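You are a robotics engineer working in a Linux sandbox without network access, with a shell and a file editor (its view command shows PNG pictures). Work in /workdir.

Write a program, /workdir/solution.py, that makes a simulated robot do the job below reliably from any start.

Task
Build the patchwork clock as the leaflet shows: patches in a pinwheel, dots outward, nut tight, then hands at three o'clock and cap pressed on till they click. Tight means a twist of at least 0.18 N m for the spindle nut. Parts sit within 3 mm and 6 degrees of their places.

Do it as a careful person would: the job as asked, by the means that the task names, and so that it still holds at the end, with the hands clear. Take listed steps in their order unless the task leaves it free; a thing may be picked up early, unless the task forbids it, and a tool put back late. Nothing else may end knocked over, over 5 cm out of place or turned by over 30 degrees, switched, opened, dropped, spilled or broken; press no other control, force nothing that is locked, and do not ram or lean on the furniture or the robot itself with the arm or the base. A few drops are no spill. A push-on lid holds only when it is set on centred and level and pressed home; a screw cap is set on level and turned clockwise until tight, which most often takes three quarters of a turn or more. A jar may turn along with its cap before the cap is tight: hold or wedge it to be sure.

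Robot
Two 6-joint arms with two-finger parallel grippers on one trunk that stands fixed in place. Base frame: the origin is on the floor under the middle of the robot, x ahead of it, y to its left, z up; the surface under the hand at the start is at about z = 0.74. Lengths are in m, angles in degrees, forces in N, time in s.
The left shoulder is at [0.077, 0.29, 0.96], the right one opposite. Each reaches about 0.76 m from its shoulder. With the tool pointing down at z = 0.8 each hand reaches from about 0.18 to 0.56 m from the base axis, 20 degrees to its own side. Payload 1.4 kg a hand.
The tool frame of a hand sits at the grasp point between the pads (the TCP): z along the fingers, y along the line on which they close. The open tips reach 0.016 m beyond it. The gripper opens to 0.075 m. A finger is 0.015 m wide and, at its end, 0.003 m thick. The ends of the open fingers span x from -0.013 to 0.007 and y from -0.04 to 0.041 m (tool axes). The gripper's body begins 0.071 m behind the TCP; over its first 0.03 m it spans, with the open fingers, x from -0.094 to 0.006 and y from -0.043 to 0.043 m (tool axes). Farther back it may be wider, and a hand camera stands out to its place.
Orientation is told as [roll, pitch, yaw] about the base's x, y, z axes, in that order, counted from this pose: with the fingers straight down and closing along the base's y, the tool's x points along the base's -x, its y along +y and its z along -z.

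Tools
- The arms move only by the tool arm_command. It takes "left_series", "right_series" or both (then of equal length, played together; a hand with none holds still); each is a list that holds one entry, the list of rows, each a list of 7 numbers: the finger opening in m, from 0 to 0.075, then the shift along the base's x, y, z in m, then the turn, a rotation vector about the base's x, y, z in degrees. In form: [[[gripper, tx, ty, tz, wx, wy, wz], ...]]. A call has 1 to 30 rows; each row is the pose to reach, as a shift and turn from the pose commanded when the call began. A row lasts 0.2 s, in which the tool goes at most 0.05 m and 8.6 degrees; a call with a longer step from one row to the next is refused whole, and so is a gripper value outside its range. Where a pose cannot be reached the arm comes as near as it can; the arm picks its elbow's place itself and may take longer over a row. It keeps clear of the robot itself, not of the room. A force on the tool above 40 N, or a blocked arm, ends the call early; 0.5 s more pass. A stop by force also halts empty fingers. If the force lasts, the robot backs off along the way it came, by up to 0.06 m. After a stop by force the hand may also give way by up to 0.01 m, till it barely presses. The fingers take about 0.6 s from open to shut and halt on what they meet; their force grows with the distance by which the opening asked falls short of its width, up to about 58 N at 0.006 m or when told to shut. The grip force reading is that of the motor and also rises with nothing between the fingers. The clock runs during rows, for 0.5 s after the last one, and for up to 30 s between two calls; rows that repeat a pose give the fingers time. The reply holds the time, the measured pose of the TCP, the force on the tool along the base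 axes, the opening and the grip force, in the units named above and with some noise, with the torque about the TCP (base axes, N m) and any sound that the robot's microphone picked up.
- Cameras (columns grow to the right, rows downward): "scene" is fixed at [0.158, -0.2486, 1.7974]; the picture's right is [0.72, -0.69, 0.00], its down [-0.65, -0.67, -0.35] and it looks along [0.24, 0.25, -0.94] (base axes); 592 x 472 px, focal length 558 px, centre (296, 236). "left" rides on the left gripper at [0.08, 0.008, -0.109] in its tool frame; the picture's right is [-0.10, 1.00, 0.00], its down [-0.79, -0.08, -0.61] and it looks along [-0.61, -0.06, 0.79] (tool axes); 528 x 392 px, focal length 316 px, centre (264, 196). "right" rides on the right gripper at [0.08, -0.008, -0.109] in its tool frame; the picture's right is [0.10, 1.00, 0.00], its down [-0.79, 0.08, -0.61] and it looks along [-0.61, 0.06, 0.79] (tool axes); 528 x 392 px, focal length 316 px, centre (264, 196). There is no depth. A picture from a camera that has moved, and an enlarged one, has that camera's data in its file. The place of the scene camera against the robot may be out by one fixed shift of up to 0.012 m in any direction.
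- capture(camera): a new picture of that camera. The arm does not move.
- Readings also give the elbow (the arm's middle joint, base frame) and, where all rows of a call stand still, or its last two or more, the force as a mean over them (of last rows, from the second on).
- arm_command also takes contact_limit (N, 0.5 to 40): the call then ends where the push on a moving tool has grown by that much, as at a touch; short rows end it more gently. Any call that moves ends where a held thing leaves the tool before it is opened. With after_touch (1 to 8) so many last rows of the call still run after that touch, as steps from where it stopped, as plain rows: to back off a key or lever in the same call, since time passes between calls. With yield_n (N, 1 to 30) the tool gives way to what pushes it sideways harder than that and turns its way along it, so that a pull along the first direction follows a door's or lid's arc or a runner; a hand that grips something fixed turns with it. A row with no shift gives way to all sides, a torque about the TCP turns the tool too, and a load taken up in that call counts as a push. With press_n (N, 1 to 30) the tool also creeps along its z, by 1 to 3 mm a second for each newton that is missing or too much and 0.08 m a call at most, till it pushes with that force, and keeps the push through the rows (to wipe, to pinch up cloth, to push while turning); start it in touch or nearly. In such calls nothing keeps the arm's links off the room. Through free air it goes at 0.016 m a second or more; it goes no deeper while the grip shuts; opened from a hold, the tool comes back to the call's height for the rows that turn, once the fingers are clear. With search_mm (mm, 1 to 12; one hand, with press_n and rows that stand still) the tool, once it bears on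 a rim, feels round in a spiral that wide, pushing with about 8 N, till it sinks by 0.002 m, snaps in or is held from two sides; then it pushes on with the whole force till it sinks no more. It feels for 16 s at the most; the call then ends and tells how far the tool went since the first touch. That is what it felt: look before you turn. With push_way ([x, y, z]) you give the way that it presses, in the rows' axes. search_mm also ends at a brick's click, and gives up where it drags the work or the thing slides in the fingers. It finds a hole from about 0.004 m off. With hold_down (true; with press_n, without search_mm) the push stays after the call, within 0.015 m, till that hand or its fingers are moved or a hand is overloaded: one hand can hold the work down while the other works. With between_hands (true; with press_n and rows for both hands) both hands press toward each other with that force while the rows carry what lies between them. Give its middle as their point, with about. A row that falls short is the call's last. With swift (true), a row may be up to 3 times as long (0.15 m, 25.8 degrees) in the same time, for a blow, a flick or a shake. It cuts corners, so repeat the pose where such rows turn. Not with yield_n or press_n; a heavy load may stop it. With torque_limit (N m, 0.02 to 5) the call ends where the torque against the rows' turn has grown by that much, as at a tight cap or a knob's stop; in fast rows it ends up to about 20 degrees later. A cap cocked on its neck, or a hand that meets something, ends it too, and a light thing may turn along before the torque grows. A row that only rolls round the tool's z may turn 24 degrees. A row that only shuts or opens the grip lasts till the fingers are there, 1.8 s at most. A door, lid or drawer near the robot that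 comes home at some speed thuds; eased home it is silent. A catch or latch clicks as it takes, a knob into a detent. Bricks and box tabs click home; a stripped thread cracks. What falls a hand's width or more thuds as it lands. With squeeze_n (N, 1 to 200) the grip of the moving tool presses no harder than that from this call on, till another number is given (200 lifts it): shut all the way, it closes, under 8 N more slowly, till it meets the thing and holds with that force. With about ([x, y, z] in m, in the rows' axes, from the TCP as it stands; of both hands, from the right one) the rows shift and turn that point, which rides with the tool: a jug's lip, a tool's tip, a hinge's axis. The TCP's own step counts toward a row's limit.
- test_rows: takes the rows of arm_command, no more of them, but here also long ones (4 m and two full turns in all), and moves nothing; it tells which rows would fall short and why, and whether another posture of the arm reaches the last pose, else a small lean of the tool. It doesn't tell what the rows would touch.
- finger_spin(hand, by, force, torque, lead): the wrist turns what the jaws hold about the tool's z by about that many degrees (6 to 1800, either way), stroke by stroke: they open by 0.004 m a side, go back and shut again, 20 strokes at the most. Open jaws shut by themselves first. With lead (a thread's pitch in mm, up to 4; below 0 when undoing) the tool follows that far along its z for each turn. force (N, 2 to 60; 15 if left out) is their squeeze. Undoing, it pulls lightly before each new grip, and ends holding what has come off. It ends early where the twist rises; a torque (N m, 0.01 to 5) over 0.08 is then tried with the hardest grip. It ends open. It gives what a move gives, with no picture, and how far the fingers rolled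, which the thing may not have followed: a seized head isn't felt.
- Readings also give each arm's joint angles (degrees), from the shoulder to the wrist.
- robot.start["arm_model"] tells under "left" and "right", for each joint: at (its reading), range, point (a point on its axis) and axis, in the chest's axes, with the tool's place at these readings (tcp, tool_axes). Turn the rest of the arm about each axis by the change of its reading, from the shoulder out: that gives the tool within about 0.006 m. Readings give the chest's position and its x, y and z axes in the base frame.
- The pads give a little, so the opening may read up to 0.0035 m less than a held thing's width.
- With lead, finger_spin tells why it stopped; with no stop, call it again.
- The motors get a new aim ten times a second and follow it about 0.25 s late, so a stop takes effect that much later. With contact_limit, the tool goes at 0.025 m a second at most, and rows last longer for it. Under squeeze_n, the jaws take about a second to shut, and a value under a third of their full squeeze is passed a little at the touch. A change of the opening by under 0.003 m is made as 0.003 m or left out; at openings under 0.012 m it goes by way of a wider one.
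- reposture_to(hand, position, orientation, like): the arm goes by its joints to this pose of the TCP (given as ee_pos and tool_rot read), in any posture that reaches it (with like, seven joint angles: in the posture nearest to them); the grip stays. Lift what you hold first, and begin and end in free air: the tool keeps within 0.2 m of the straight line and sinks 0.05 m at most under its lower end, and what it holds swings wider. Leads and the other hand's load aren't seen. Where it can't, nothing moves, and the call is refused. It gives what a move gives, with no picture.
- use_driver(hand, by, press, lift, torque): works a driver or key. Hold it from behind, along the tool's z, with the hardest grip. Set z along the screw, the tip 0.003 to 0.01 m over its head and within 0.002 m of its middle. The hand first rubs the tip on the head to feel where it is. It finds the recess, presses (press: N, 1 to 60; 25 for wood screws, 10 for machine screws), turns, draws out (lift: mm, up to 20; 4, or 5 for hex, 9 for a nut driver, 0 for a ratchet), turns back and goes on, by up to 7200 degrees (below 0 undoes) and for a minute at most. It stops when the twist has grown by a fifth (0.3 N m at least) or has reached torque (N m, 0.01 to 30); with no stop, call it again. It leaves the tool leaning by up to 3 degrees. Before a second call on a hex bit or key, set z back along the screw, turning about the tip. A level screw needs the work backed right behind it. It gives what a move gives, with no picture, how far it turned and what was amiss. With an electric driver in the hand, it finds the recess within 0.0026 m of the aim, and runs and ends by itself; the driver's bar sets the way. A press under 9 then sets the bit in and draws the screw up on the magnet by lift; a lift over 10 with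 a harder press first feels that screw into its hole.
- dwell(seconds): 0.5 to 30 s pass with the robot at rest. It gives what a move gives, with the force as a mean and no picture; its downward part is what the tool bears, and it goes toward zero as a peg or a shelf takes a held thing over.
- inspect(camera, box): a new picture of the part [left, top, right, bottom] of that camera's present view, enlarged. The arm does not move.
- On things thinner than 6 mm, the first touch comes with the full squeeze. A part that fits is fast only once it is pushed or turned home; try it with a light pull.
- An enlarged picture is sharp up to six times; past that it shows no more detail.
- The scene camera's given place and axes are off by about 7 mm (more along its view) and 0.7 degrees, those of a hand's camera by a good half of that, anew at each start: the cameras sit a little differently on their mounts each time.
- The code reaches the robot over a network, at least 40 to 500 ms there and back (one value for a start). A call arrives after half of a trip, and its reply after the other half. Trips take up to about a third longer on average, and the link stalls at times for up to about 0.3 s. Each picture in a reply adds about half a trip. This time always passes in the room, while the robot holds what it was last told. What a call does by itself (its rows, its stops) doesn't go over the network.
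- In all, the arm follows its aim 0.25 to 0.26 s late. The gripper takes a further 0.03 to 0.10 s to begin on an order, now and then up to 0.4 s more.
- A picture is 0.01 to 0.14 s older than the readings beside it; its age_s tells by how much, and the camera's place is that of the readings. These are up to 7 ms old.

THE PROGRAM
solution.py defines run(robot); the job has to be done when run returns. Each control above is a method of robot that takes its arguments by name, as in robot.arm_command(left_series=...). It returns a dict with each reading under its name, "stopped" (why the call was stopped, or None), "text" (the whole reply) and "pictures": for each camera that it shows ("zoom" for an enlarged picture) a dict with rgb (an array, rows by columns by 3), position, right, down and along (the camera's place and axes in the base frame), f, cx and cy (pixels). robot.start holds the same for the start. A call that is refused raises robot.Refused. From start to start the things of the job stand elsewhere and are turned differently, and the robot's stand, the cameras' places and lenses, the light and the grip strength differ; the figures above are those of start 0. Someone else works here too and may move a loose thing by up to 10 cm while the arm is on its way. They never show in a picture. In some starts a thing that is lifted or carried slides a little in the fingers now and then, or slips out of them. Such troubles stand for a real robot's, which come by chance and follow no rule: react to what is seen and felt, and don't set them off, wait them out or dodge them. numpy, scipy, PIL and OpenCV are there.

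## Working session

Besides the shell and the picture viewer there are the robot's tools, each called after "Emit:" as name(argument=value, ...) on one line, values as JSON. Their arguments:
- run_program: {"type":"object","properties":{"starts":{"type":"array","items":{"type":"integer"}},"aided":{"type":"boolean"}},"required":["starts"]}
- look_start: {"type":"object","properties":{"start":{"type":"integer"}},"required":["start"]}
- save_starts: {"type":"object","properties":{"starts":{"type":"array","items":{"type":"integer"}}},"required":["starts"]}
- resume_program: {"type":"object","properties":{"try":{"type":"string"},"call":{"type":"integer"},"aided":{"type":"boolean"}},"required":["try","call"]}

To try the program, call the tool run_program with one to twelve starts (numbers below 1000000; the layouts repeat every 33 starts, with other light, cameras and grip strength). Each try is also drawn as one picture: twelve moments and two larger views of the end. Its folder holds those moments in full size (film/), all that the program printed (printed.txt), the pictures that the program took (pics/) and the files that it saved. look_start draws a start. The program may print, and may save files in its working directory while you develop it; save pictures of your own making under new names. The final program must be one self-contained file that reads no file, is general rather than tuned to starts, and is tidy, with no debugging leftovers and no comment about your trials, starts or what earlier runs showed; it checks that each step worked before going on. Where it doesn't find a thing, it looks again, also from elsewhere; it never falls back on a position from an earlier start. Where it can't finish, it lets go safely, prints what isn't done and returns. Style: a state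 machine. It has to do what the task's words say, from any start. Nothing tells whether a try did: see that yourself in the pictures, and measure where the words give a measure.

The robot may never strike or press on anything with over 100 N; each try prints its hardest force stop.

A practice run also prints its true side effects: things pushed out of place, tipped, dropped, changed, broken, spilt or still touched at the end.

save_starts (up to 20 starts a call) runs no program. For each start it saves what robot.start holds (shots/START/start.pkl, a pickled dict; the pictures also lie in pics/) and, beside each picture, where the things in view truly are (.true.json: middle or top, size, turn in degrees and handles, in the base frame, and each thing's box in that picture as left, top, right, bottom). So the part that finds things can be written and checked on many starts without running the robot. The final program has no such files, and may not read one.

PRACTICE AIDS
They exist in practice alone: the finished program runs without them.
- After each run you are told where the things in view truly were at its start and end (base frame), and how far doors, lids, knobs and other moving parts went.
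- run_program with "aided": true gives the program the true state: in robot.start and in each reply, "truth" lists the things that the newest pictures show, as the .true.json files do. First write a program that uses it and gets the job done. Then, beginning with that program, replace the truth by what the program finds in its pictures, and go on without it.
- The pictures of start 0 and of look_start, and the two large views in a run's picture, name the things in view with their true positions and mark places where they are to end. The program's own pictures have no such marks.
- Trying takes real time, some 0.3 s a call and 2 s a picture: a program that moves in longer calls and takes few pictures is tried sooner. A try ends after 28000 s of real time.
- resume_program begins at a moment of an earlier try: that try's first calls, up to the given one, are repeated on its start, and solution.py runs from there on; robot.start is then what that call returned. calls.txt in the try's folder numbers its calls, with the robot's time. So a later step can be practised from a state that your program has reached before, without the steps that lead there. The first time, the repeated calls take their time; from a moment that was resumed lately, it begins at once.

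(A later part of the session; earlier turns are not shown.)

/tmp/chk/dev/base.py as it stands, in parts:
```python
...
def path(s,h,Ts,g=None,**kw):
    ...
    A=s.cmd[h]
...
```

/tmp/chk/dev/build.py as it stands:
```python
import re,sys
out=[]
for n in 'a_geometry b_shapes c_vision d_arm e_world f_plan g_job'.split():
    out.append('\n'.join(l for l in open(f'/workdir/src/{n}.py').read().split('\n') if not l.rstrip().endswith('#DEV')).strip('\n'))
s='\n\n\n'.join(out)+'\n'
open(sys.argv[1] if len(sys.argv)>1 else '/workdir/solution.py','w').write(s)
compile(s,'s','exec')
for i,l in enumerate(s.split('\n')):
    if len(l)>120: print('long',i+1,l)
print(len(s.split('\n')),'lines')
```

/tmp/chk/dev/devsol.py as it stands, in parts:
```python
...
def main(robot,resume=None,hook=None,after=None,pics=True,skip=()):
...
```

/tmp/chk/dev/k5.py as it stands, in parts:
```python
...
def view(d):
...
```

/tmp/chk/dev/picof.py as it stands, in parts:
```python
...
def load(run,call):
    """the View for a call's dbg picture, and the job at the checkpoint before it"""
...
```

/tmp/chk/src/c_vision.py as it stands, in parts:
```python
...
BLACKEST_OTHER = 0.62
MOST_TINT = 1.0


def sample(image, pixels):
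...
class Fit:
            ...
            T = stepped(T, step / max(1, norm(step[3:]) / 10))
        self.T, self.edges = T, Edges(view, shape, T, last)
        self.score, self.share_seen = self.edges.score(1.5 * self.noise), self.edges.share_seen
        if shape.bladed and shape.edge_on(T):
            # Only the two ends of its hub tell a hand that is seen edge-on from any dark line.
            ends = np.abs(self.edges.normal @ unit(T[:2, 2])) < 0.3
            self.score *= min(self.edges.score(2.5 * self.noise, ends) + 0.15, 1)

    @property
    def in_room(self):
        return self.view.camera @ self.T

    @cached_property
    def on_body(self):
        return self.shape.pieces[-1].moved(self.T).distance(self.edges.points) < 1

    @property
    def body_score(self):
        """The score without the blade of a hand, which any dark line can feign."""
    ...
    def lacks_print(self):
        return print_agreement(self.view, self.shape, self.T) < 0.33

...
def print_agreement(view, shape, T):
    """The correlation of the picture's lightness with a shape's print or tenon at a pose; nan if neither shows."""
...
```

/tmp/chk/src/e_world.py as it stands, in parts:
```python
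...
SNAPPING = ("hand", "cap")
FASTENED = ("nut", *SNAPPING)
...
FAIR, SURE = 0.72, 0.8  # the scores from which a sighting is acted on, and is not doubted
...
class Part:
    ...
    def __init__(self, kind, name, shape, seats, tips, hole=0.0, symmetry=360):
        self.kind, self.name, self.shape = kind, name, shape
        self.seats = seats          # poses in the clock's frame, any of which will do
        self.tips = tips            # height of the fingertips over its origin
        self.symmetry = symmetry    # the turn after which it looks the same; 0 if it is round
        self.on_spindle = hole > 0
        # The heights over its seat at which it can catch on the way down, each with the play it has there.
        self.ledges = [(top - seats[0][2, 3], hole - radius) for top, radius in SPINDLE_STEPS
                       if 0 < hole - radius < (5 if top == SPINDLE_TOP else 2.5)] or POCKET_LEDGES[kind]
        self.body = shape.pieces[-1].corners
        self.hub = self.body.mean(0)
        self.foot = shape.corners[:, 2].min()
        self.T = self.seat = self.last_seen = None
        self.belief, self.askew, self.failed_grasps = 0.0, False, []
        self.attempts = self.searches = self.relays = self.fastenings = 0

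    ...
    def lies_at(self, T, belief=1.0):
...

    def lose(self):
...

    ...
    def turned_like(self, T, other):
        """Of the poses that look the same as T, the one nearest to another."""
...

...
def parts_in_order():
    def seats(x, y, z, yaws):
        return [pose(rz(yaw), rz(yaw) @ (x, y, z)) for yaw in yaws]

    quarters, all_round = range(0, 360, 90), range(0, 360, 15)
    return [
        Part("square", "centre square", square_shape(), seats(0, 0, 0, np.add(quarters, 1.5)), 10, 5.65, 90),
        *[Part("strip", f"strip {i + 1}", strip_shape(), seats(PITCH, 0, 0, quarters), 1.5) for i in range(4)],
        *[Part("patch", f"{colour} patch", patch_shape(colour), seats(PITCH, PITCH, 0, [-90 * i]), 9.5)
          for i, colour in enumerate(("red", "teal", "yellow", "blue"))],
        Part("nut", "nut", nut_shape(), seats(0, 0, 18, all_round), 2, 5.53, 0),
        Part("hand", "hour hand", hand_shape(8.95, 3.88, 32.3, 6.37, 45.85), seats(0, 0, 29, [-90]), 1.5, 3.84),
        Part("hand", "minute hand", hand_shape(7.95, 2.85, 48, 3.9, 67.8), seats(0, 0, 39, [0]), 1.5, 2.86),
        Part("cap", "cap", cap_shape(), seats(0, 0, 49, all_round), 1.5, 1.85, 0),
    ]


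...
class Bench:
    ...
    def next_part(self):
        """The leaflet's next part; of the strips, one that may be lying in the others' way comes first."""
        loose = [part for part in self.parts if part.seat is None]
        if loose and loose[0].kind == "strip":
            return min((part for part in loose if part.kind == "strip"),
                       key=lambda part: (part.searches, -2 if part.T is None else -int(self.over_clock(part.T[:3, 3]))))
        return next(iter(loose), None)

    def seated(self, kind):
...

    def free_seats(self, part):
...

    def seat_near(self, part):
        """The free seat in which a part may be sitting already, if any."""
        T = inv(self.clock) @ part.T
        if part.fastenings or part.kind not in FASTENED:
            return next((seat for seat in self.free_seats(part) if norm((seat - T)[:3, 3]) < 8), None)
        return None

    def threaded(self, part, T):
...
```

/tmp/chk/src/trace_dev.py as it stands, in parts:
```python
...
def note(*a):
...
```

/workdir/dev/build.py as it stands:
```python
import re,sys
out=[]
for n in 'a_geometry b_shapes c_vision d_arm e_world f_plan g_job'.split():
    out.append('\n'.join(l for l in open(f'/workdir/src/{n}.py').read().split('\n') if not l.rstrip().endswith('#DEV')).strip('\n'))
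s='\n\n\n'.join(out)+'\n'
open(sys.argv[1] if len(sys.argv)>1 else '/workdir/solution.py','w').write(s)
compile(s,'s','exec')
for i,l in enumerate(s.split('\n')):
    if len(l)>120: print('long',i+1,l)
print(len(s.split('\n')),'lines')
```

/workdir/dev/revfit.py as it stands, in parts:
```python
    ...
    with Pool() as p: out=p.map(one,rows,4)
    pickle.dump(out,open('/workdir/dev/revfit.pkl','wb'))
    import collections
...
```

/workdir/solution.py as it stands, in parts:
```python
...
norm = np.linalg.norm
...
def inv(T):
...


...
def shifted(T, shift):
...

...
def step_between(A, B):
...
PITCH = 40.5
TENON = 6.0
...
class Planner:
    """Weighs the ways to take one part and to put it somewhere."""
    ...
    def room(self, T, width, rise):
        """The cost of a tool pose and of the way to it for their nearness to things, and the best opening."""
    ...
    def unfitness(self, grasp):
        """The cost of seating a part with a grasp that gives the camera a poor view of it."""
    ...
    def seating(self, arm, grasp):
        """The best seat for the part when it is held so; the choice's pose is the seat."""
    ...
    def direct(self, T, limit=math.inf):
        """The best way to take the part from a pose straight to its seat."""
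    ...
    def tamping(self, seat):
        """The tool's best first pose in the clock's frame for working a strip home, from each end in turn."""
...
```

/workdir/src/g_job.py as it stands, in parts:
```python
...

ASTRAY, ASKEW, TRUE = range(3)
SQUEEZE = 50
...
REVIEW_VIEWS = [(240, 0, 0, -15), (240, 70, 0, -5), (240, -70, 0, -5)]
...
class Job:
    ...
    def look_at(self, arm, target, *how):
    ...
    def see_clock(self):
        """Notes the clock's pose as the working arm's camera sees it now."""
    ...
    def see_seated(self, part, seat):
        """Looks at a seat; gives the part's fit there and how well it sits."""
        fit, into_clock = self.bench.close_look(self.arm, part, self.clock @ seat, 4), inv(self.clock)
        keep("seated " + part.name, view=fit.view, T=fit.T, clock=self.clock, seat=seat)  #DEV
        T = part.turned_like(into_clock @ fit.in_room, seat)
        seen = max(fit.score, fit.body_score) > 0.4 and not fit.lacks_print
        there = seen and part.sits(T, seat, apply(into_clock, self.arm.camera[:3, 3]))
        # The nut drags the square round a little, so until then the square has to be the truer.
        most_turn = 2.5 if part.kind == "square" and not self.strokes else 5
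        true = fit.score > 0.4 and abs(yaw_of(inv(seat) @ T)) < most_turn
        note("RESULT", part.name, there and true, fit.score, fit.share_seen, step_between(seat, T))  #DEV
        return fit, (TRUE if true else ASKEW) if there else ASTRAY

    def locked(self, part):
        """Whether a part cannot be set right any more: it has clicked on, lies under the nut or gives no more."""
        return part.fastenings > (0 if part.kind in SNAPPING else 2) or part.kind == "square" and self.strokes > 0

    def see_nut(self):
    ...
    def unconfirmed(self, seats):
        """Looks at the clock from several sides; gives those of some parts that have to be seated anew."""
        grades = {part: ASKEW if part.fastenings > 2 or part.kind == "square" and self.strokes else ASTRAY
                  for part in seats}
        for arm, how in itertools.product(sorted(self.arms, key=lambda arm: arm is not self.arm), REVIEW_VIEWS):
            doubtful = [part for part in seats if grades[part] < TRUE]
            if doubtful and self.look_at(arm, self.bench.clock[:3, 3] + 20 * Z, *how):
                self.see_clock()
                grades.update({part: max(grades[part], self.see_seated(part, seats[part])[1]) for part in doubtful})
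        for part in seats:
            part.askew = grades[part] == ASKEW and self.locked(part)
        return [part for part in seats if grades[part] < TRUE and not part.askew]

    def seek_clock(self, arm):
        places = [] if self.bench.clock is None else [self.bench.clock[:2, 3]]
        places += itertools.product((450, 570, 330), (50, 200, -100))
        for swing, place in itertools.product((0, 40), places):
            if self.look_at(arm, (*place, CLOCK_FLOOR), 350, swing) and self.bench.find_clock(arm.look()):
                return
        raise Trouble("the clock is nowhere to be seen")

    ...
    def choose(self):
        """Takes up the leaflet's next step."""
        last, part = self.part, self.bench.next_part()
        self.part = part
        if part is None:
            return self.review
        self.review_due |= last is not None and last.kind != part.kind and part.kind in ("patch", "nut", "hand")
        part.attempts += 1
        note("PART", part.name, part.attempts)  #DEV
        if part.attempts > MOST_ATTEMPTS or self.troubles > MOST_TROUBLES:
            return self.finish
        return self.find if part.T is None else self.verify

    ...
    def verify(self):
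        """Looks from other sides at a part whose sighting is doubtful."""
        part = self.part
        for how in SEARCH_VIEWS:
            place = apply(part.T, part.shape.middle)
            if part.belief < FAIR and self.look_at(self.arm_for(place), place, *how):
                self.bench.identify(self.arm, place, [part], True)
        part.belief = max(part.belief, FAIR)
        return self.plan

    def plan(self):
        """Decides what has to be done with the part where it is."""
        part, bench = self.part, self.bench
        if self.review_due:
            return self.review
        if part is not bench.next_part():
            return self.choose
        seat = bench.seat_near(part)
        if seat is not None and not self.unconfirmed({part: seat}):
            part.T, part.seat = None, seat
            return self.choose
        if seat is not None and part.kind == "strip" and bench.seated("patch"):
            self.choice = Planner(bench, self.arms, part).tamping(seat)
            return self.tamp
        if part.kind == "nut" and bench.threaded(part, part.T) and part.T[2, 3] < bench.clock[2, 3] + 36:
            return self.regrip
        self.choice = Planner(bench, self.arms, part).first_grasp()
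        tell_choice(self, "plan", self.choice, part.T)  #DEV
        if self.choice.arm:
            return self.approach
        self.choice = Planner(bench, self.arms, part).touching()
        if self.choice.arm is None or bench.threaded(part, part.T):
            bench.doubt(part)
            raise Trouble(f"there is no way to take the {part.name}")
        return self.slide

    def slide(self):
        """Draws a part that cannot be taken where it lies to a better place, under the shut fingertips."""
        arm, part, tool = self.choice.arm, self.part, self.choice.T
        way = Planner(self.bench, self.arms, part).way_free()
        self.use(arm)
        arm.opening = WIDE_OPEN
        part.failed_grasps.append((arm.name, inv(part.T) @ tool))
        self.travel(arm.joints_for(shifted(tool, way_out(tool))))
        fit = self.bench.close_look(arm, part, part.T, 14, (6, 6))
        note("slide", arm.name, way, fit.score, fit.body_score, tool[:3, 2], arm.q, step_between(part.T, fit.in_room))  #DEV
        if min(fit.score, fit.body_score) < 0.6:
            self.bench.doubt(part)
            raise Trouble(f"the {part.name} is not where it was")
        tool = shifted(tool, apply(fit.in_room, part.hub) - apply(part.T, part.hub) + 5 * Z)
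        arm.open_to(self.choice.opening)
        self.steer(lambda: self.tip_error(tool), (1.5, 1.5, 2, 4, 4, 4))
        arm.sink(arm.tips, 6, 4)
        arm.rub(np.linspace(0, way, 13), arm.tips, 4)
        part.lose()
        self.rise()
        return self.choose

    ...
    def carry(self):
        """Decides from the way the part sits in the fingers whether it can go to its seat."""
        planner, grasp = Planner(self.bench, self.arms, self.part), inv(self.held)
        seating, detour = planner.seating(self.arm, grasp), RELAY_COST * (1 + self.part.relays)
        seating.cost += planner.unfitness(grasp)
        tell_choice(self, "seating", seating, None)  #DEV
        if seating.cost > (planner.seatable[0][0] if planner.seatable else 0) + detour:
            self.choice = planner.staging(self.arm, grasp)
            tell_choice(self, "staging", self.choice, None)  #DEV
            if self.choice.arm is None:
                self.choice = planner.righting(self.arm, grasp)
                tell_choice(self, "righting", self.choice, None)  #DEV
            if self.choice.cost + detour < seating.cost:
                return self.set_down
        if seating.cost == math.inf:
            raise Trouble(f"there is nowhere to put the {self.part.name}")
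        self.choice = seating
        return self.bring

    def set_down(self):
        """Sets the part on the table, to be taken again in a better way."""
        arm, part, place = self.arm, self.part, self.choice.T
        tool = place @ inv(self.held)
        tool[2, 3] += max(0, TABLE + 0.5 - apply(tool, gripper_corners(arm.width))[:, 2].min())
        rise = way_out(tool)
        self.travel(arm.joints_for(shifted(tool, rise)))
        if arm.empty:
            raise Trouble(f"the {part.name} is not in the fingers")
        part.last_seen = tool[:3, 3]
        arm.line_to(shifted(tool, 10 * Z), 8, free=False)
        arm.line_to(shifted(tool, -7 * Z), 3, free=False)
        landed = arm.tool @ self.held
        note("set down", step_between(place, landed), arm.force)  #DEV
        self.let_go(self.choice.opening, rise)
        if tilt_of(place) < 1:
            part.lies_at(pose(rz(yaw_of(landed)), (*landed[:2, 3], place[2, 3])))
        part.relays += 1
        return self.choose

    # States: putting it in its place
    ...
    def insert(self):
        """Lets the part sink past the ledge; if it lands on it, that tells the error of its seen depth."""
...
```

```bash
cd /workdir; python3 - <<'E'
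import pickle,numpy as np
out=pickle.load(open('dev/revfit.pkl','rb'))
d=sorted((round(r['pr']-r['pr0'],3),round(r['pr'],2),r['run'],r['c'],r['grade']) for r in out if np.isfinite(r['pr']-r['pr0']))
print(d[-32:]); print(sorted(round(r['pr'],2) for r in out if r['grade']==2 and np.isfinite(r['pr']))[:8])
def sub(f,a,b):
    s=open(f).read(); assert s.count(a)==1,(f,a,s.count(a)); open(f,'w').write(s.replace(a,b))
w='src/e_world.py'; j='src/g_job.py'
sub(w,'seats(PITCH, PITCH, 0, [-90 * i]), 9.5)','seats(PITCH, PITCH, 0, [-90 * i]), 10.5)')
sub(w,'''        self.belief, self.askew, self.failed_grasps = 0.0, False, []
''','''        self.belief, self.failed_grasps = 0.0, []
        self.askew = False          # it sits badly and cannot be set right
        self.dislodged = False      # a strip whose dot was seen off its spot
        self.evicted = False        # a patch that has to come out again for a strip's sake
''')
sub(w,'''        """The leaflet's next part; of the strips, one that may be lying in the others' way comes first."""
        loose = [part for part in self.parts if part.seat is None]
''','''        """The leaflet's next part; a patch or a strip that may be lying in the strips' way comes first."""
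        loose = sorted((part for part in self.parts if part.seat is None), key=lambda part: not part.evicted)
''')
sub(w,'''        if part.fastenings or part.kind not in FASTENED:
            return next((seat for seat in self.free_seats(part) if norm((seat - T)[:3, 3]) < 8), None)
        return None
''','''        if part.evicted or part.kind in FASTENED and not part.fastenings:
            return None
        return next((seat for seat in self.free_seats(part) if norm((seat - T)[:3, 3]) < 8), None)

    def hemming(self, strip):
        """The seated patches that keep the fingers from the free seat that is nearest to a strip."""
        seat = min(self.free_seats(strip), key=lambda seat: norm((self.clock @ seat - strip.T)[:3, 3]))
        return [patch for patch in self.seated("patch") if norm((patch.seat - seat)[:3, 3]) < PITCH + 1]
''')
sub(j,'ASTRAY, ASKEW, TRUE = range(3)','DISLODGED, ASTRAY, ASKEW, TRUE = range(4)')
sub(j,'''        T = part.turned_like(into_clock @ fit.in_room, seat)
''','''        if part.kind == "strip" and fit.belies(self.clock @ seat):
            note("RESULT", part.name, "dislodged", fit.score, step_between(seat, into_clock @ fit.in_room))  #DEV
            return fit, DISLODGED
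        T = part.turned_like(into_clock @ fit.in_room, seat)
''')
sub('src/c_vision.py','''    @property
    def shows_top(self):
''','''    def belies(self, T):
        """Whether the print is plainly not where it would be at some other pose in the room."""
        own, other = (print_agreement(self.view, self.shape, each) for each in (self.T, inv(self.view.camera) @ T))
        return other < np.fmax(own - 0.1, FAINT_PRINT)

    @property
    def shows_top(self):
''')
sub('src/c_vision.py','self.T) < 0.33','self.T) < FAINT_PRINT')
sub('src/c_vision.py','MOST_TINT = 1.0\n','MOST_TINT = 1.0\nFAINT_PRINT = 0.33\n')
sub(j,'''    def locked(self, part):
        """Whether a part cannot be set right any more: it has clicked on, lies under the nut or gives no more."""
        return part.fastenings > (0 if part.kind in SNAPPING else 2) or part.kind == "square" and self.strokes > 0
''','''    def locked(self, part, grades):
        """Whether a part cannot be set right any more: it has clicked on, lies under the nut or gives no more."""
        clicked_on = part.kind in SNAPPING and part.fastenings > 0 and ASKEW in grades
        return clicked_on or part.kind == "square" and self.strokes > 0 or part.fastenings > 2
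''')
s=open(j).read();a=s.index('        grades = {part: ASKEW if');b=s.index('    def seek_clock')
s=s[:a]+'''        grades, doubtful = {part: [] for part in seats}, list(seats)
        for arm, how in itertools.product(sorted(self.arms, key=lambda arm: arm is not self.arm), REVIEW_VIEWS):
            if doubtful and self.look_at(arm, self.bench.clock[:3, 3] + 20 * Z, *how):
                self.see_clock()
                for part in doubtful:
                    grades[part].append(self.see_seated(part, seats[part])[1])
                doubtful = [part for part in doubtful if grades[part].count(TRUE) <= grades[part].count(DISLODGED)]
        for part in seats:
            part.askew = part in doubtful and self.locked(part, grades[part])
            part.dislodged = grades[part].count(DISLODGED) > 1
        return [part for part in doubtful if not part.askew]

'''+s[b:]
open(j,'w').write(s)
sub(j,'''        self.review_due |= last is not None and last.kind != part.kind and part.kind in ("patch", "nut", "hand")
''','''        self.review_due |= last not in (None, part) and last.kind != "hand" and part.kind in ("patch", "nut", "hand")
''')
sub(j,'''        if seat is not None and part.kind == "strip" and bench.seated("patch"):
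            self.choice = Planner(bench, self.arms, part).tamping(seat)
            return self.tamp
''','''        if part.kind == "strip" and bench.hemming(part):
            return self.make_room
''')
sub(j,'''    def slide(self):
''','''    def make_room(self):
        """Decides whether a strip is worked home beside the patches, or they come out again to let the fingers in."""
        part, bench = self.part, self.bench
        seat, patches = bench.seat_near(part), bench.hemming(part)
        if seat is None or part.dislodged and (len(patches) < 2 or part.fastenings > 1):
            if seat is not None:
                part.lies_at(bench.clock @ shifted(seat, TENON * Z))
            if all(Planner(bench, self.arms, patch).direct(bench.clock @ patch.seat).arm for patch in patches):
                for patch in patches:
                    patch.lies_at(bench.clock @ patch.seat)
                    patch.evicted = True
                part.belief = part.fastenings = 0
                return self.choose
        if seat is None:
            return self.finish
        self.choice = Planner(bench, self.arms, part).tamping(seat)
        return self.tamp

    def slide(self):
''')
sub(j,'''        part.belief = max(part.belief, FAIR)
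''','''        if not part.belief:
            part.lose()
            return self.choose
        part.belief = max(part.belief, FAIR)
''')
sub(j,'''        seating.cost += planner.unfitness(grasp)
''','''        seating.cost += math.inf if self.part.evicted else planner.unfitness(grasp)
''')
sub(j,'''        part.relays += 1
''','''        part.relays += 1
        part.evicted = False
''')
E
grep -n "locked(" src/*.py; python3 dev/build.py dev/sol_new.py
cat > dev/stub_365.py <<'E'
import sys; sys.path.insert(0,'/workdir/dev')
from devsol import *
def run(robot):
    n=6 if robot.start['time_s']<700 else 9
    def hook(job,state):
        if state.__name__ in ('tamp','choose','shove','rock'):
            note('TRUTH',[(t['centre'],t['tilt']) for t in job.robot.capture(camera='scene')['truth'] if t['name'] in('hour strip','clock board','clock patch')])
        if state.__name__=='approach' and job.part is job.bench.parts[n] or TR['calls']>650: raise StopIteration
    def after(job,state):
        P=job.bench.parts
        for p in P[:n]: p.seat=p.seats[0]
        for i in range(4): P[1+i].seat=P[1+i].seats[i]
        job.part=P[n-1]
        job.run(state)
    for c in('left','right'): robot.start['pictures'][c]=robot.capture(camera=c)['pictures'][c]
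    main(robot,hook=hook,after=after)
    raise SystemExit('stub')
E
sed -i '$d' dev/stub_365.py; cp dev/stub_365.py solution.py
```

```text
[(np.float64(0.029), np.float64(0.93), '062_start309', 708, 2), (np.float64(0.029), np.float64(0.94), '076_start355', 765, 2), (np.float64(0.029), np.float64(0.94), '076_start355', 993, 2), (np.float64(0.029), np.float64(0.94), '081_start359', 695, 2), (np.float64(0.03), np.float64(0.94), '076_start355', 767, 2), (np.float64(0.031), np.float64(0.94), '062_start309', 707, 2), (np.float64(0.032), np.float64(0.93), '062_start309', 1192, 0), (np.float64(0.033), np.float64(0.94), '076_start349', 1052, 2), (np.float64(0.036), np.float64(0.94), '076_start348', 796, 2), (np.float64(0.038), np.float64(0.94), '081_start366', 793, 2), (np.float64(0.04), np.float64(0.91), '076_start351', 1115, 2), (np.float64(0.04), np.float64(0.93), '076_start349', 743, 2), (np.float64(0.04), np.float64(0.95), '062_start309', 1188, 0), (np.float64(0.041), np.float64(0.94), '076_start354', 1269, 2), (np.float64(0.058), np.float64(0.92), '072_start333', 1347, 0), (np.float64(0.06), np.float64(0.95), '062_start309', 1184, 0), (np.float64(0.08), np.float64(0.93), '072_start333', 1671, 0), (np.float64(0.169), np.float64(0.94), '081_start365', 1087, 2), (np.float64(0.181), np.float64(0.0), '076_start345', 968, 0), (np.float64(0.184), np.float64(0.94), '081_start365', 1348, 2), (np.float64(0.185), np.float64(0.94), '081_start365', 826, 2), (np.float64(0.212), np.float64(0.91), '072_start333', 1191, 0), (np.float64(0.241), np.float64(0.92), '072_start333', 1179, 0), (np.float64(0.343), np.float64(0.93), '081_start378', 723, 0), (np.float64(0.513), np.float64(0.93), '081_start365', 1083, 0), (np.float64(0.516), np.float64(0.93), '081_start365', 822, 0), (np.float64(0.521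), np.float64(0.93), '081_start365', 1344, 0), (np.float64(0.8), np.float64(0.94), '072_start333', 1169, 0), (np.float64(0.805), np.float64(0.94), '072_start333', 1209, 0), (np.float64(0.832), np.float64(0.94), '072_start333', 1201, 0), (np.float64(0.923), np.float64(0.94), '072_start333', 1360, 0), (np.float64(0.97), np.float64(0.94), '072_start333', 1368, 0)]
[np.float64(0.82), np.float64(0.84), np.float64(0.84), np.float64(0.85), np.float64(0.86), np.float64(0.89), np.float64(0.89), np.float64(0.89)]
src/g_job.py:183:    def locked(self, part, grades):
src/g_job.py:212:            part.askew = part in doubtful and self.locked(part, grades[part])
2635 lines
```

Emit:
resume_program(try="081_start365", call=585, aided=true)

```text
start 365: the program ran to its end; ended at 1088 s after 399 calls; force stops 0; side effects: none; picture: runs/082_start365/film.png
truly, at the start (base frame, m): clock board middle [0.457, 0.05, 0.782], turned -90.0 degrees; clock patch middle [0.378, 0.178, 0.758], turned 12.0 degrees; clock patch middle [0.386, 0.313, 0.758], turned -45.0 degrees; clock patch middle [0.556, 0.25, 0.758], turned -147.0 degrees; clock patch middle [0.496, 0.343, 0.758], turned -60.0 degrees; hour strip middle [0.534, -0.095, 0.753], turned 0.0 degrees; hour strip middle [0.55, -0.152, 0.753], turned -90.0 degrees; hour strip middle [0.55, -0.208, 0.753], turned -90.0 degrees; hour strip middle [0.584, -0.28, 0.753], turned 19.0 degrees; centre square middle [0.478, -0.106, 0.755], turned 73.0 degrees; spindle nut middle [0.46, -0.18, 0.75], turned 180.0 degrees; hour hand middle [0.419, -0.124, 0.75], turned -87.0 degrees; minute hand middle [0.231, -0.169, 0.744], turned -3.0 degrees; spindle cap middle [0.435, -0.266, 0.752], turned -72.0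 degrees; clock parts board middle [0.48, -0.18, 0.746], turned -90.0 degrees; patch board middle [0.465, 0.265, 0.743], turned -90.0 degrees
truly, at the end (base frame, m): clock board middle [0.457, 0.05, 0.782], turned -90.0 degrees; clock patch middle [0.485, 0.091, 0.776], turned -90.0 degrees; clock patch middle [0.386, 0.313, 0.758], turned -45.0 degrees; clock patch middle [0.556, 0.25, 0.758], turned -147.0 degrees; clock patch middle [0.496, 0.343, 0.758], turned -60.0 degrees; hour strip middle [0.404, 0.05, 0.771], turned 90.0 degrees; hour strip middle [0.485, 0.05, 0.771], turned -90.0 degrees; hour strip middle [0.444, 0.091, 0.771], turned 0.0 degrees; hour strip middle [0.445, 0.009, 0.771], turned -179.0 degrees; centre square middle [0.445, 0.049, 0.779], turned 90.0 degrees; spindle nut middle [0.46, -0.18, 0.75], turned 180.0 degrees; hour hand middle [0.419, -0.124, 0.75], turned -87.0 degrees; minute hand middle [0.231, -0.169, 0.744], turned -3.0 degrees; spindle cap middle [0.435, -0.266, 0.752], turned -72.0 degrees; patch board middle [0.465, 0.265, 0.743], turned -90.0 degrees; clock parts board middle [0.48, -0.18, 0.746], turned -90.0 degrees
```

```bash
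cd /workdir; cat runs/082_start365/printed.txt; grep -E "STATE|PART|RESULT|TROUBLE|identify strip|plan|staging|Trace|Error" runs/082_start365/trace.txt | cut -c1-130 | awk '/STATE/{printf "%s%s ",$1,$3;next}{print}' | tail -90
```

```text
[0]begin [4]calibrate [48]survey [161]choose [162] PART teal patch 1
[162]verify [162]plan [162]review [166] RESULT centre square True 0.82 0.50 [ 0.55 -0.14 -0.37  0.55 -0.9  -1.21]
[167] RESULT strip 1 False 0.74 0.85 [-6.58 -3.52  9.06  0.69  1.95  0.85]
[168] RESULT strip 2 dislodged 0.16 [-4.53 -5.88 13.81 -9.43 12.97 -4.65]
[169] RESULT strip 3 True 0.82 1.00 [-0.31 -0.12  0.52  0.5   0.14 -0.6 ]
[170] RESULT strip 4 True 0.87 1.00 [ 0.02 -0.3   0.36 -0.4  -0.89  0.54]
[171] RESULT red patch True 0.87 0.69 [ 0.51  0.25 -0.14 -0.24 -0.14 -0.12]
[175] RESULT strip 1 True 0.67 0.76 [-0.08  0.77 -0.92  1.13 -0.61 -0.35]
[176] RESULT strip 2 dislodged 0.27 [-2.93 -1.    4.32  5.39  1.86  3.67]
[180] RESULT strip 2 dislodged 0.47 [-22.4   -0.02  23.47  -2.31  -6.18  -0.34]
[186] RESULT strip 2 dislodged 0.32 [ 0.23 -0.51  2.89  2.99 -3.48  1.58]
[190] RESULT strip 2 dislodged 0.19 [ 1.79 -1.43  5.88  6.   23.66  3.95]
[194] RESULT strip 2 dislodged 0.25 [  6.76   1.24  16.22 -16.1    3.31   1.18]
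[194]choose [195] PART strip 2 1
[195]verify [195]plan [199] RESULT strip 2 dislodged 0.33 [-2.42 -0.81 14.15 -0.54 48.21  0.36]
[203] RESULT strip 2 dislodged 0.22 [-0.57  1.72 -0.02 23.69 27.21  0.41]
[207] RESULT strip 2 dislodged 0.38 [  1.02   1.28  16.06 -13.07   6.99   0.1 ]
[213] RESULT strip 2 dislodged 0.25 [ -8.02 -11.29  15.16  12.15  14.86  10.15]
[217] RESULT strip 2 dislodged 0.89 [-9.51 -1.22  6.34 -0.02 -0.12  1.37]
[221] RESULT strip 2 dislodged 0.57 [-21.54  -0.29  22.22   1.63  -6.11   2.51]
[221]make_room [221]choose [222] PART red patch 1
[222]verify [222]plan [222]review [226] RESULT centre square True 0.81 0.49 [ 0.76  0.11 -0.53  1.25 -1.12 -0.92]
[227] RESULT strip 1 False 0.71 0.83 [-4.81 -2.67  6.2   1.48  1.69  0.84]
[228] RESULT strip 3 True 0.86 1.00 [-0.25 -0.08  0.3   0.88  0.05 -0.55]
[229] RESULT strip 4 True 0.87 1.00 [ 0.15 -0.19  0.05  0.09 -0.94  0.68]
[233] RESULT strip 1 True 0.74 0.87 [-0.33  0.19 -0.14  0.96  0.31  0.36]
[233]choose [234] PART red patch 2
[234]verify [234]plan [234] plan left 0.28 open 72.10 [-0.26  0.   26.89] q [-25.33  55.66  62.61  53.83   2.36  27.61] pitch 6.00
[234]approach [240]pick [263]carry [263] staging left 0.27 open 72.46 [280.  80. 746.]
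[263]set_down [270]choose [271] PART strip 2 2
[271]verify [274] identify strip 2 False 0.91 0.91 1.00 0.91 [432.24 102.46 776.27] 0.77
[274] identify strip 2 True 0.91 0.91 1.00 0.86 [432.24 102.46 776.28] 0.77
[274]plan [274] plan left 0.36 open 38.60 [ 1.03  0.   18.31] q [-30.8   41.06  90.05  39.89 -10.33 -54.84] pitch 12.00
[274]approach [278]pick [291]carry [291]bring [296]align [306]insert [312]align [312]lower [317]release [324] RESULT strip 2 True 0.87 0.90 [-0.22  0.19  0.14 -0.39  0.2   0.22]
[324]choose [325] PART red patch 3
[325]verify [325]plan [325]review [329] RESULT centre square True 0.84 0.55 [ 0.36 -0.73 -0.51  0.08 -0.43 -1.28]
[330] RESULT strip 1 True 0.95 0.82 [-0.21 -0.01  0.81 -0.15 -0.17 -0.01]
[331] RESULT strip 2 True 0.92 1.00 [-0.18  0.42  0.46  0.82 -1.07  0.51]
[332] RESULT strip 3 True 0.88 1.00 [-0.39 -0.03  0.68 -0.24  0.42 -0.66]
[333] RESULT strip 4 True 0.95 0.84 [-0.19  0.29  0.76 -0.45 -0.44  0.53]
[333]choose [334] PART red patch 4
[334]verify [334]plan [334] plan left 0.22 open 72.10 [-0.26  0.   26.89] q [-50.18  27.39 120.36  25.28  -4.22 -39.57] pitch 6.00
[334]approach [337]pick [350]carry [350]bring [355]align [369]insert [373]wiggle [378]align [378]lower [378]release [385] RESULT red patch True 0.92 0.87 [ 0.13  0.1   0.2   0.2  -0.19 -0.2 ]
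[385]choose [386] PART teal patch 2
[386]verify [386]plan [386]review [390] RESULT centre square True 0.71 0.55 [ 0.17 -0.51 -0.08  0.32 -0.24 -1.34]
[391] RESULT strip 1 True 0.94 0.48 [ 0.56 -0.41 -0.36  0.22 -0.11 -0.01]
[392] RESULT strip 2 True 0.69 1.00 [-0.09  0.38  0.27  0.73 -0.99  0.43]
[393] RESULT strip 3 True 0.90 1.00 [-0.33 -0.05  0.59 -0.2   0.43 -0.67]
[394] RESULT strip 4 True 0.95 0.84 [-0.11  0.15  0.54 -0.45 -0.51  0.52]
[395] RESULT red patch True 0.92 0.83 [ 0.03  0.13  0.25  0.27  0.02 -0.26]
[395]choose [396] PART teal patch 3
[396]verify [396]plan [396] plan left 1.23 open 72.10 [-1.81 -0.   27.54] q [  1.32  21.3  128.06  14.99  12.16  44.64] pitch 18.00
[396]approach 
```

Emit:
resume_program(try="081_start365", call=804, aided=true)

```text
start 365: the program ran to its end; ended at 1273 s after 329 calls; force stops 0; side effects: none; picture: runs/083_start365/film.png
truly, at the start (base frame, m): clock board middle [0.457, 0.05, 0.782], turned -90.0 degrees; clock patch middle [0.378, 0.178, 0.758], turned 12.0 degrees; clock patch middle [0.386, 0.313, 0.758], turned -45.0 degrees; clock patch middle [0.556, 0.25, 0.758], turned -147.0 degrees; clock patch middle [0.496, 0.343, 0.758], turned -60.0 degrees; hour strip middle [0.534, -0.095, 0.753], turned 0.0 degrees; hour strip middle [0.55, -0.152, 0.753], turned -90.0 degrees; hour strip middle [0.55, -0.208, 0.753], turned -90.0 degrees; hour strip middle [0.584, -0.28, 0.753], turned 19.0 degrees; centre square middle [0.478, -0.106, 0.755], turned 73.0 degrees; spindle nut middle [0.46, -0.18, 0.75], turned 180.0 degrees; hour hand middle [0.419, -0.124, 0.75], turned -87.0 degrees; minute hand middle [0.231, -0.169, 0.744], turned -3.0 degrees; spindle cap middle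 [0.435, -0.266, 0.752], turned -72.0 degrees; clock parts board middle [0.48, -0.18, 0.746], turned -90.0 degrees; patch board middle [0.465, 0.265, 0.743], turned -90.0 degrees
truly, at the end (base frame, m): clock board middle [0.457, 0.05, 0.782], turned -90.0 degrees; clock patch middle [0.485, 0.09, 0.776], turned -90.0 degrees; clock patch middle [0.485, 0.009, 0.776], turned 180.0 degrees; clock patch middle [0.404, 0.009, 0.776], turned 90.0 degrees; clock patch middle [0.404, 0.09, 0.776], turned 0.0 degrees; hour strip middle [0.404, 0.05, 0.771], turned 89.0 degrees; hour strip middle [0.485, 0.049, 0.771], turned -90.0 degrees; hour strip middle [0.445, 0.09, 0.771], turned 0.0 degrees; hour strip middle [0.445, 0.009, 0.771], turned -179.0 degrees; centre square middle [0.445, 0.049, 0.779], turned 91.0 degrees; spindle nut middle [0.46, -0.18, 0.75], turned 180.0 degrees; hour hand middle [0.419, -0.124, 0.75], turned -87.0 degrees; minute hand middle [0.231, -0.169, 0.744], turned -3.0 degrees; spindle cap middle [0.435, -0.266, 0.752], turned -72.0 degrees; patch board middle [0.465, 0.265, 0.743], turned -90.0 degrees; clock parts board middle [0.48, -0.18, 0.746], turned -90.0 degrees
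```

```bash
cd /workdir; cat runs/083_start365/printed.txt; grep -E "STATE|PART|RESULT strip|TROUBLE|TRUTH|Trace|Error" runs/083_start365/trace.txt | awk '/STATE/{printf "%s%s ",$1,$3;next}{print}' | cut -c1-330 | tail -60; python3 dev/build.py; python3 -m pyflakes solution.py 2>&1 | head; diff dev/sol_081.py solution.py
```

```text
[0]begin [4]calibrate [48]survey [162]choose [163] TRUTH [([0.457, 0.05, 0.782], 0), ([0.485, 0.09, 0.776], 0), ([0.485, 0.009, 0.776], 0), ([0.404, 0.009, 0.776], 0), ([0.404, 0.09, 0.776], 0), ([0.404, 0.05, 0.771], 0), ([0.485, 0.049, 0.771], 0), ([0.444, 0.09, 0.775], 22), ([0.444, 0.009, 0.771], 0)]
[163] PART nut 1
[163]verify [163]plan [163]review [168] RESULT strip 1 False 0.67 0.59 [-7.75 -4.25 11.34  1.67  3.54  1.6 ]
[169] RESULT strip 2 dislodged 0.81 [-1.22 -0.3   5.24 -0.76 21.   -0.83]
[170] RESULT strip 3 True 0.79 0.61 [ 0.09  0.27 -0.18 -0.58 -0.21 -1.22]
[171] RESULT strip 4 True 0.79 0.63 [ 0.08 -0.15  0.04 -0.06  0.71  0.6 ]
[179] RESULT strip 1 True 0.55 0.47 [-0.12 -0.14  0.15  0.6  -0.23 -0.05]
[180] RESULT strip 2 dislodged 0.93 [-1.46  2.52  2.77 -0.02 21.77 -0.36]
[184] RESULT strip 2 dislodged 0.85 [-1.84  0.21  5.32  0.49 20.51  0.24]
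[190] RESULT strip 2 dislodged 0.82 [-0.53  0.2   4.93  0.34 17.66  0.13]
[194] RESULT strip 2 dislodged 0.87 [-0.74  0.03  4.81 -0.84 19.07 -0.67]
[198] RESULT strip 2 dislodged 0.80 [ 1.64  0.25  2.24  1.14  2.15 -0.29]
[198]choose [199] TRUTH [([0.457, 0.05, 0.782], 0), ([0.485, 0.09, 0.776], 0), ([0.485, 0.009, 0.776], 0), ([0.404, 0.009, 0.776], 0), ([0.404, 0.09, 0.776], 0), ([0.404, 0.05, 0.771], 0), ([0.485, 0.049, 0.771], 0), ([0.444, 0.09, 0.775], 22), ([0.444, 0.009, 0.771], 0)]
[199] PART strip 2 1
[199]verify [199]plan [203] RESULT strip 2 dislodged 0.90 [-0.86  0.23  4.97  0.57 19.53 -0.02]
[207] RESULT strip 2 dislodged 0.85 [-1.06 -0.71  6.66 -2.   18.28 -1.03]
[211] RESULT strip 2 dislodged 0.81 [ 1.62  0.25  2.03  1.22  2.2  -0.32]
[217] RESULT strip 2 dislodged 0.89 [-1.02 -0.12  4.51 -0.93 21.13 -0.9 ]
[221] RESULT strip 2 dislodged 0.91 [-1.53  2.36  2.88 -0.04 21.78 -0.37]
[225] RESULT strip 2 dislodged 0.84 [-2.09  0.25  5.37  0.22 20.32  0.08]
[225]make_room [225]tamp [226] TRUTH [([0.457, 0.05, 0.782], 0), ([0.485, 0.09, 0.776], 0), ([0.485, 0.009, 0.776], 0), ([0.404, 0.009, 0.776], 0), ([0.404, 0.09, 0.776], 0), ([0.404, 0.05, 0.771], 0), ([0.485, 0.049, 0.771], 0), ([0.444, 0.09, 0.775], 22), ([0.444, 0.009, 0.771], 0)]
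[233]shove [234] TRUTH [([0.457, 0.05, 0.782], 0), ([0.485, 0.09, 0.776], 0), ([0.485, 0.009, 0.776], 0), ([0.404, 0.009, 0.776], 0), ([0.404, 0.09, 0.776], 0), ([0.404, 0.05, 0.771], 0), ([0.485, 0.049, 0.771], 0), ([0.444, 0.09, 0.775], 22), ([0.444, 0.009, 0.771], 0)]
[245]choose [246] TRUTH [([0.457, 0.05, 0.782], 0), ([0.485, 0.09, 0.776], 0), ([0.485, 0.009, 0.776], 0), ([0.404, 0.009, 0.776], 0), ([0.404, 0.09, 0.776], 0), ([0.404, 0.05, 0.771], 0), ([0.485, 0.049, 0.771], 0), ([0.444, 0.09, 0.775], 22), ([0.444, 0.009, 0.771], 0)]
[246] PART strip 2 2
[246]verify [246]plan [250] RESULT strip 2 dislodged 0.90 [-0.75 -0.23  4.87  0.71 19.34  0.29]
[254] RESULT strip 2 dislodged 0.87 [-0.89 -0.74  5.4  -0.78 19.12 -0.43]
[258] RESULT strip 2 dislodged 0.82 [ 1.46 -0.17  3.27  1.07  6.04  0.04]
[264] RESULT strip 2 dislodged 0.89 [-1.03 -0.67  4.69 -1.01 20.97 -0.76]
[268] RESULT strip 2 dislodged 0.91 [-1.43  1.89  2.75  0.23 21.39 -0.18]
[272] RESULT strip 2 dislodged 0.85 [-1.82 -0.21  5.21  0.26 20.14  0.39]
[272]make_room [272]tamp [273] TRUTH [([0.457, 0.05, 0.782], 0), ([0.485, 0.09, 0.776], 0), ([0.485, 0.009, 0.776], 0), ([0.404, 0.009, 0.776], 0), ([0.404, 0.09, 0.776], 0), ([0.404, 0.05, 0.771], 0), ([0.485, 0.049, 0.771], 0), ([0.444, 0.09, 0.775], 22), ([0.444, 0.009, 0.771], 0)]
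[280]rock [281] TRUTH [([0.457, 0.05, 0.782], 0), ([0.485, 0.09, 0.776], 0), ([0.485, 0.009, 0.776], 0), ([0.404, 0.009, 0.776], 0), ([0.404, 0.09, 0.776], 0), ([0.404, 0.05, 0.771], 0), ([0.485, 0.049, 0.771], 0), ([0.444, 0.09, 0.775], 22), ([0.444, 0.009, 0.771], 0)]
[291]choose [292] TRUTH [([0.457, 0.05, 0.782], 0), ([0.485, 0.09, 0.776], 0), ([0.485, 0.009, 0.776], 0), ([0.404, 0.009, 0.776], 0), ([0.404, 0.09, 0.776], 0), ([0.404, 0.05, 0.771], 0), ([0.485, 0.049, 0.771], 0), ([0.445, 0.09, 0.771], 0), ([0.445, 0.009, 0.771], 0)]
[292] PART strip 2 3
[292]verify [292]plan [296] RESULT strip 2 False 0.77 0.66 [  2.08   0.39   0.54   0.88 -10.5    0.21]
[300] RESULT strip 2 False 0.71 0.61 [-2.21 -4.3  11.84 -6.09 -4.78 -1.86]
[304] RESULT strip 2 True 0.93 0.71 [ 0.65  0.4   0.38  0.49 -2.67 -0.05]
[304]choose [305] TRUTH [([0.457, 0.05, 0.782], 0), ([0.485, 0.09, 0.776], 0), ([0.485, 0.009, 0.776], 0), ([0.404, 0.009, 0.776], 0), ([0.404, 0.09, 0.776], 0), ([0.404, 0.05, 0.771], 0), ([0.485, 0.049, 0.771], 0), ([0.445, 0.09, 0.771], 0), ([0.445, 0.009, 0.771], 0)]
[305] PART nut 2
[305]verify [305]plan [305]review [310] RESULT strip 1 True 0.93 0.36 [ 0.61 -0.69 -1.04  0.97 -0.36  0.73]
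[311] RESULT strip 2 False 0.76 0.67 [  1.98   0.4    0.65   0.73 -10.02   0.21]
[312] RESULT strip 3 True 0.87 0.58 [ 0.35 -0.46 -0.92 -0.02 -1.02 -0.78]
[313] RESULT strip 4 True 0.93 0.50 [ 0.24 -0.56 -0.32 -0.38  0.36  0.43]
[321] RESULT strip 2 False 0.73 0.60 [-2.43 -4.53 12.43 -6.55 -4.54 -2.02]
[325] RESULT strip 2 True 0.93 0.71 [ 0.64  0.41  0.37  0.57 -2.62 -0.08]
[325]choose [326] TRUTH [([0.457, 0.05, 0.782], 0), ([0.485, 0.09, 0.776], 0), ([0.485, 0.009, 0.776], 0), ([0.404, 0.009, 0.776], 0), ([0.404, 0.09, 0.776], 0), ([0.404, 0.05, 0.771], 0), ([0.485, 0.049, 0.771], 0), ([0.445, 0.09, 0.771], 0), ([0.445, 0.009, 0.771], 0)]
[326] PART nut 3
[326]verify [326]plan [326]approach 
2635 lines
python3.13: No module named pyflakes
422a423
> FAINT_PRINT = 0.33
637c638,643
<         return print_agreement(self.view, self.shape, self.T) < 0.33
---
>         return print_agreement(self.view, self.shape, self.T) < FAINT_PRINT
> 
>     def belies(self, T):
>         """Whether the print is plainly not where it would be at some other pose in the room."""
>         own, other = (print_agreement(self.view, self.shape, each) for each in (self.T, inv(self.view.camera) @ T))
>         return other < np.fmax(own - 0.1, FAINT_PRINT)
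1172c1178,1181
<         self.belief, self.askew, self.failed_grasps = 0.0, False, []
---
>         self.belief, self.failed_grasps = 0.0, []
>         self.askew = False          # it sits badly and cannot be set right
>         self.dislodged = False      # a strip whose dot was seen off its spot
>         self.evicted = False        # a patch that has to come out again for a strip's sake
1236c1245
<         *[Part("patch", f"{colour} patch", patch_shape(colour), seats(PITCH, PITCH, 0, [-90 * i]), 9.5)
---
>         *[Part("patch", f"{colour} patch", patch_shape(colour), seats(PITCH, PITCH, 0, [-90 * i]), 10.5)
1298,1299c1307,1308
<         """The leaflet's next part; of the strips, one that may be lying in the others' way comes first."""
<         loose = [part for part in self.parts if part.seat is None]
---
>         """The leaflet's next part; a patch or a strip that may be lying in the strips' way comes first."""
>         loose = sorted((part for part in self.parts if part.seat is None), key=lambda part: not part.evicted)
1315,1317c1324,1331
<         if part.fastenings or part.kind not in FASTENED:
<             return next((seat for seat in self.free_seats(part) if norm((seat - T)[:3, 3]) < 8), None)
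<         return None
---
>         if part.evicted or part.kind in FASTENED and not part.fastenings:
>             return None
>         return next((seat for seat in self.free_seats(part) if norm((seat - T)[:3, 3]) < 8), None)
> 
>     def hemming(self, strip):
>         """The seated patches that keep the fingers from the free seat that is nearest to a strip."""
>         seat = min(self.free_seats(strip), key=lambda seat: norm((self.clock @ seat - strip.T)[:3, 3]))
>         return [patch for patch in self.seated("patch") if norm((patch.seat - seat)[:3, 3]) < PITCH + 1]
1856c1870
< ASTRAY, ASKEW, TRUE = range(3)
---
> DISLODGED, ASTRAY, ASKEW, TRUE = range(4)
2014a2029,2030
>         if part.kind == "strip" and fit.belies(self.clock @ seat):
>             return fit, DISLODGED
2023c2039
<     def locked(self, part):
---
>     def locked(self, part, grades):
2025c2041,2042
<         return part.fastenings > (0 if part.kind in SNAPPING else 2) or part.kind == "square" and self.strokes > 0
---
>         clicked_on = part.kind in SNAPPING and part.fastenings > 0 and ASKEW in grades
>         return clicked_on or part.kind == "square" and self.strokes > 0 or part.fastenings > 2
2042,2043c2059
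<         grades = {part: ASKEW if part.fastenings > 2 or part.kind == "square" and self.strokes else ASTRAY
<                   for part in seats}
---
>         grades, doubtful = {part: [] for part in seats}, list(seats)
2045d2060
<             doubtful = [part for part in seats if grades[part] < TRUE]
2048c2063,2065
<                 grades.update({part: max(grades[part], self.see_seated(part, seats[part])[1]) for part in doubtful})
---
>                 for part in doubtful:
>                     grades[part].append(self.see_seated(part, seats[part])[1])
>                 doubtful = [part for part in doubtful if grades[part].count(TRUE) <= grades[part].count(DISLODGED)]
2050,2051c2067,2069
<             part.askew = grades[part] == ASKEW and self.locked(part)
<         return [part for part in seats if grades[part] < TRUE and not part.askew]
---
>             part.askew = part in doubtful and self.locked(part, grades[part])
>             part.dislodged = grades[part].count(DISLODGED) > 1
>         return [part for part in doubtful if not part.askew]
2136c2154
<         self.review_due |= last is not None and last.kind != part.kind and part.kind in ("patch", "nut", "hand")
---
>         self.review_due |= last not in (None, part) and last.kind != "hand" and part.kind in ("patch", "nut", "hand")
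2167a2186,2188
>         if not part.belief:
>             part.lose()
>             return self.choose
2182,2184c2203,2204
<         if seat is not None and part.kind == "strip" and bench.seated("patch"):
<             self.choice = Planner(bench, self.arms, part).tamping(seat)
<             return self.tamp
---
>         if part.kind == "strip" and bench.hemming(part):
>             return self.make_room
2195a2216,2233
>     def make_room(self):
>         """Decides whether a strip is worked home beside the patches, or they come out again to let the fingers in."""
>         part, bench = self.part, self.bench
>         seat, patches = bench.seat_near(part), bench.hemming(part)
>         if seat is None or part.dislodged and (len(patches) < 2 or part.fastenings > 1):
>             if seat is not None:
>                 part.lies_at(bench.clock @ shifted(seat, TENON * Z))
>             if all(Planner(bench, self.arms, patch).direct(bench.clock @ patch.seat).arm for patch in patches):
>                 for patch in patches:
>                     patch.lies_at(bench.clock @ patch.seat)
>                     patch.evicted = True
>                 part.belief = part.fastenings = 0
>                 return self.choose
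>         if seat is None:
>             return self.finish
>         self.choice = Planner(bench, self.arms, part).tamping(seat)
>         return self.tamp
> 
2296c2334
<         seating.cost += planner.unfitness(grasp)
---
>         seating.cost += math.inf if self.part.evicted else planner.unfitness(grasp)
2324a2363
>         part.evicted = False
```

```bash
cd /workdir; cp solution.py dev/sol_084.py; tar czf src_ctx15a.tgz src; grep -nE "DEV|note\(|keep\(|open\(|truth" solution.py | head; head -30 solution.py
```

```text
"""Builds the patchwork clock with two soft arms, guided by their hand cameras.

Lengths are in millimetres and angles in degrees; metres appear only in the calls to the robot.
A pose is a 4 x 4 matrix.
"""
import copy
import itertools
import math
from dataclasses import dataclass, replace
from functools import cached_property

import cv2
import numpy as np
from scipy.optimize import least_squares
from scipy.spatial import ConvexHull, cKDTree

cv2.setNumThreads(1)

# ---------------------------------------------------------------- geometry

X, Y, Z = np.eye(3)
DOWN = np.diag([-1.0, 1.0, -1.0])
DEG = math.pi / 180
norm = np.linalg.norm


def unit(v):
    return v / np.maximum(norm(v, axis=-1, keepdims=True), 1e-12)
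```

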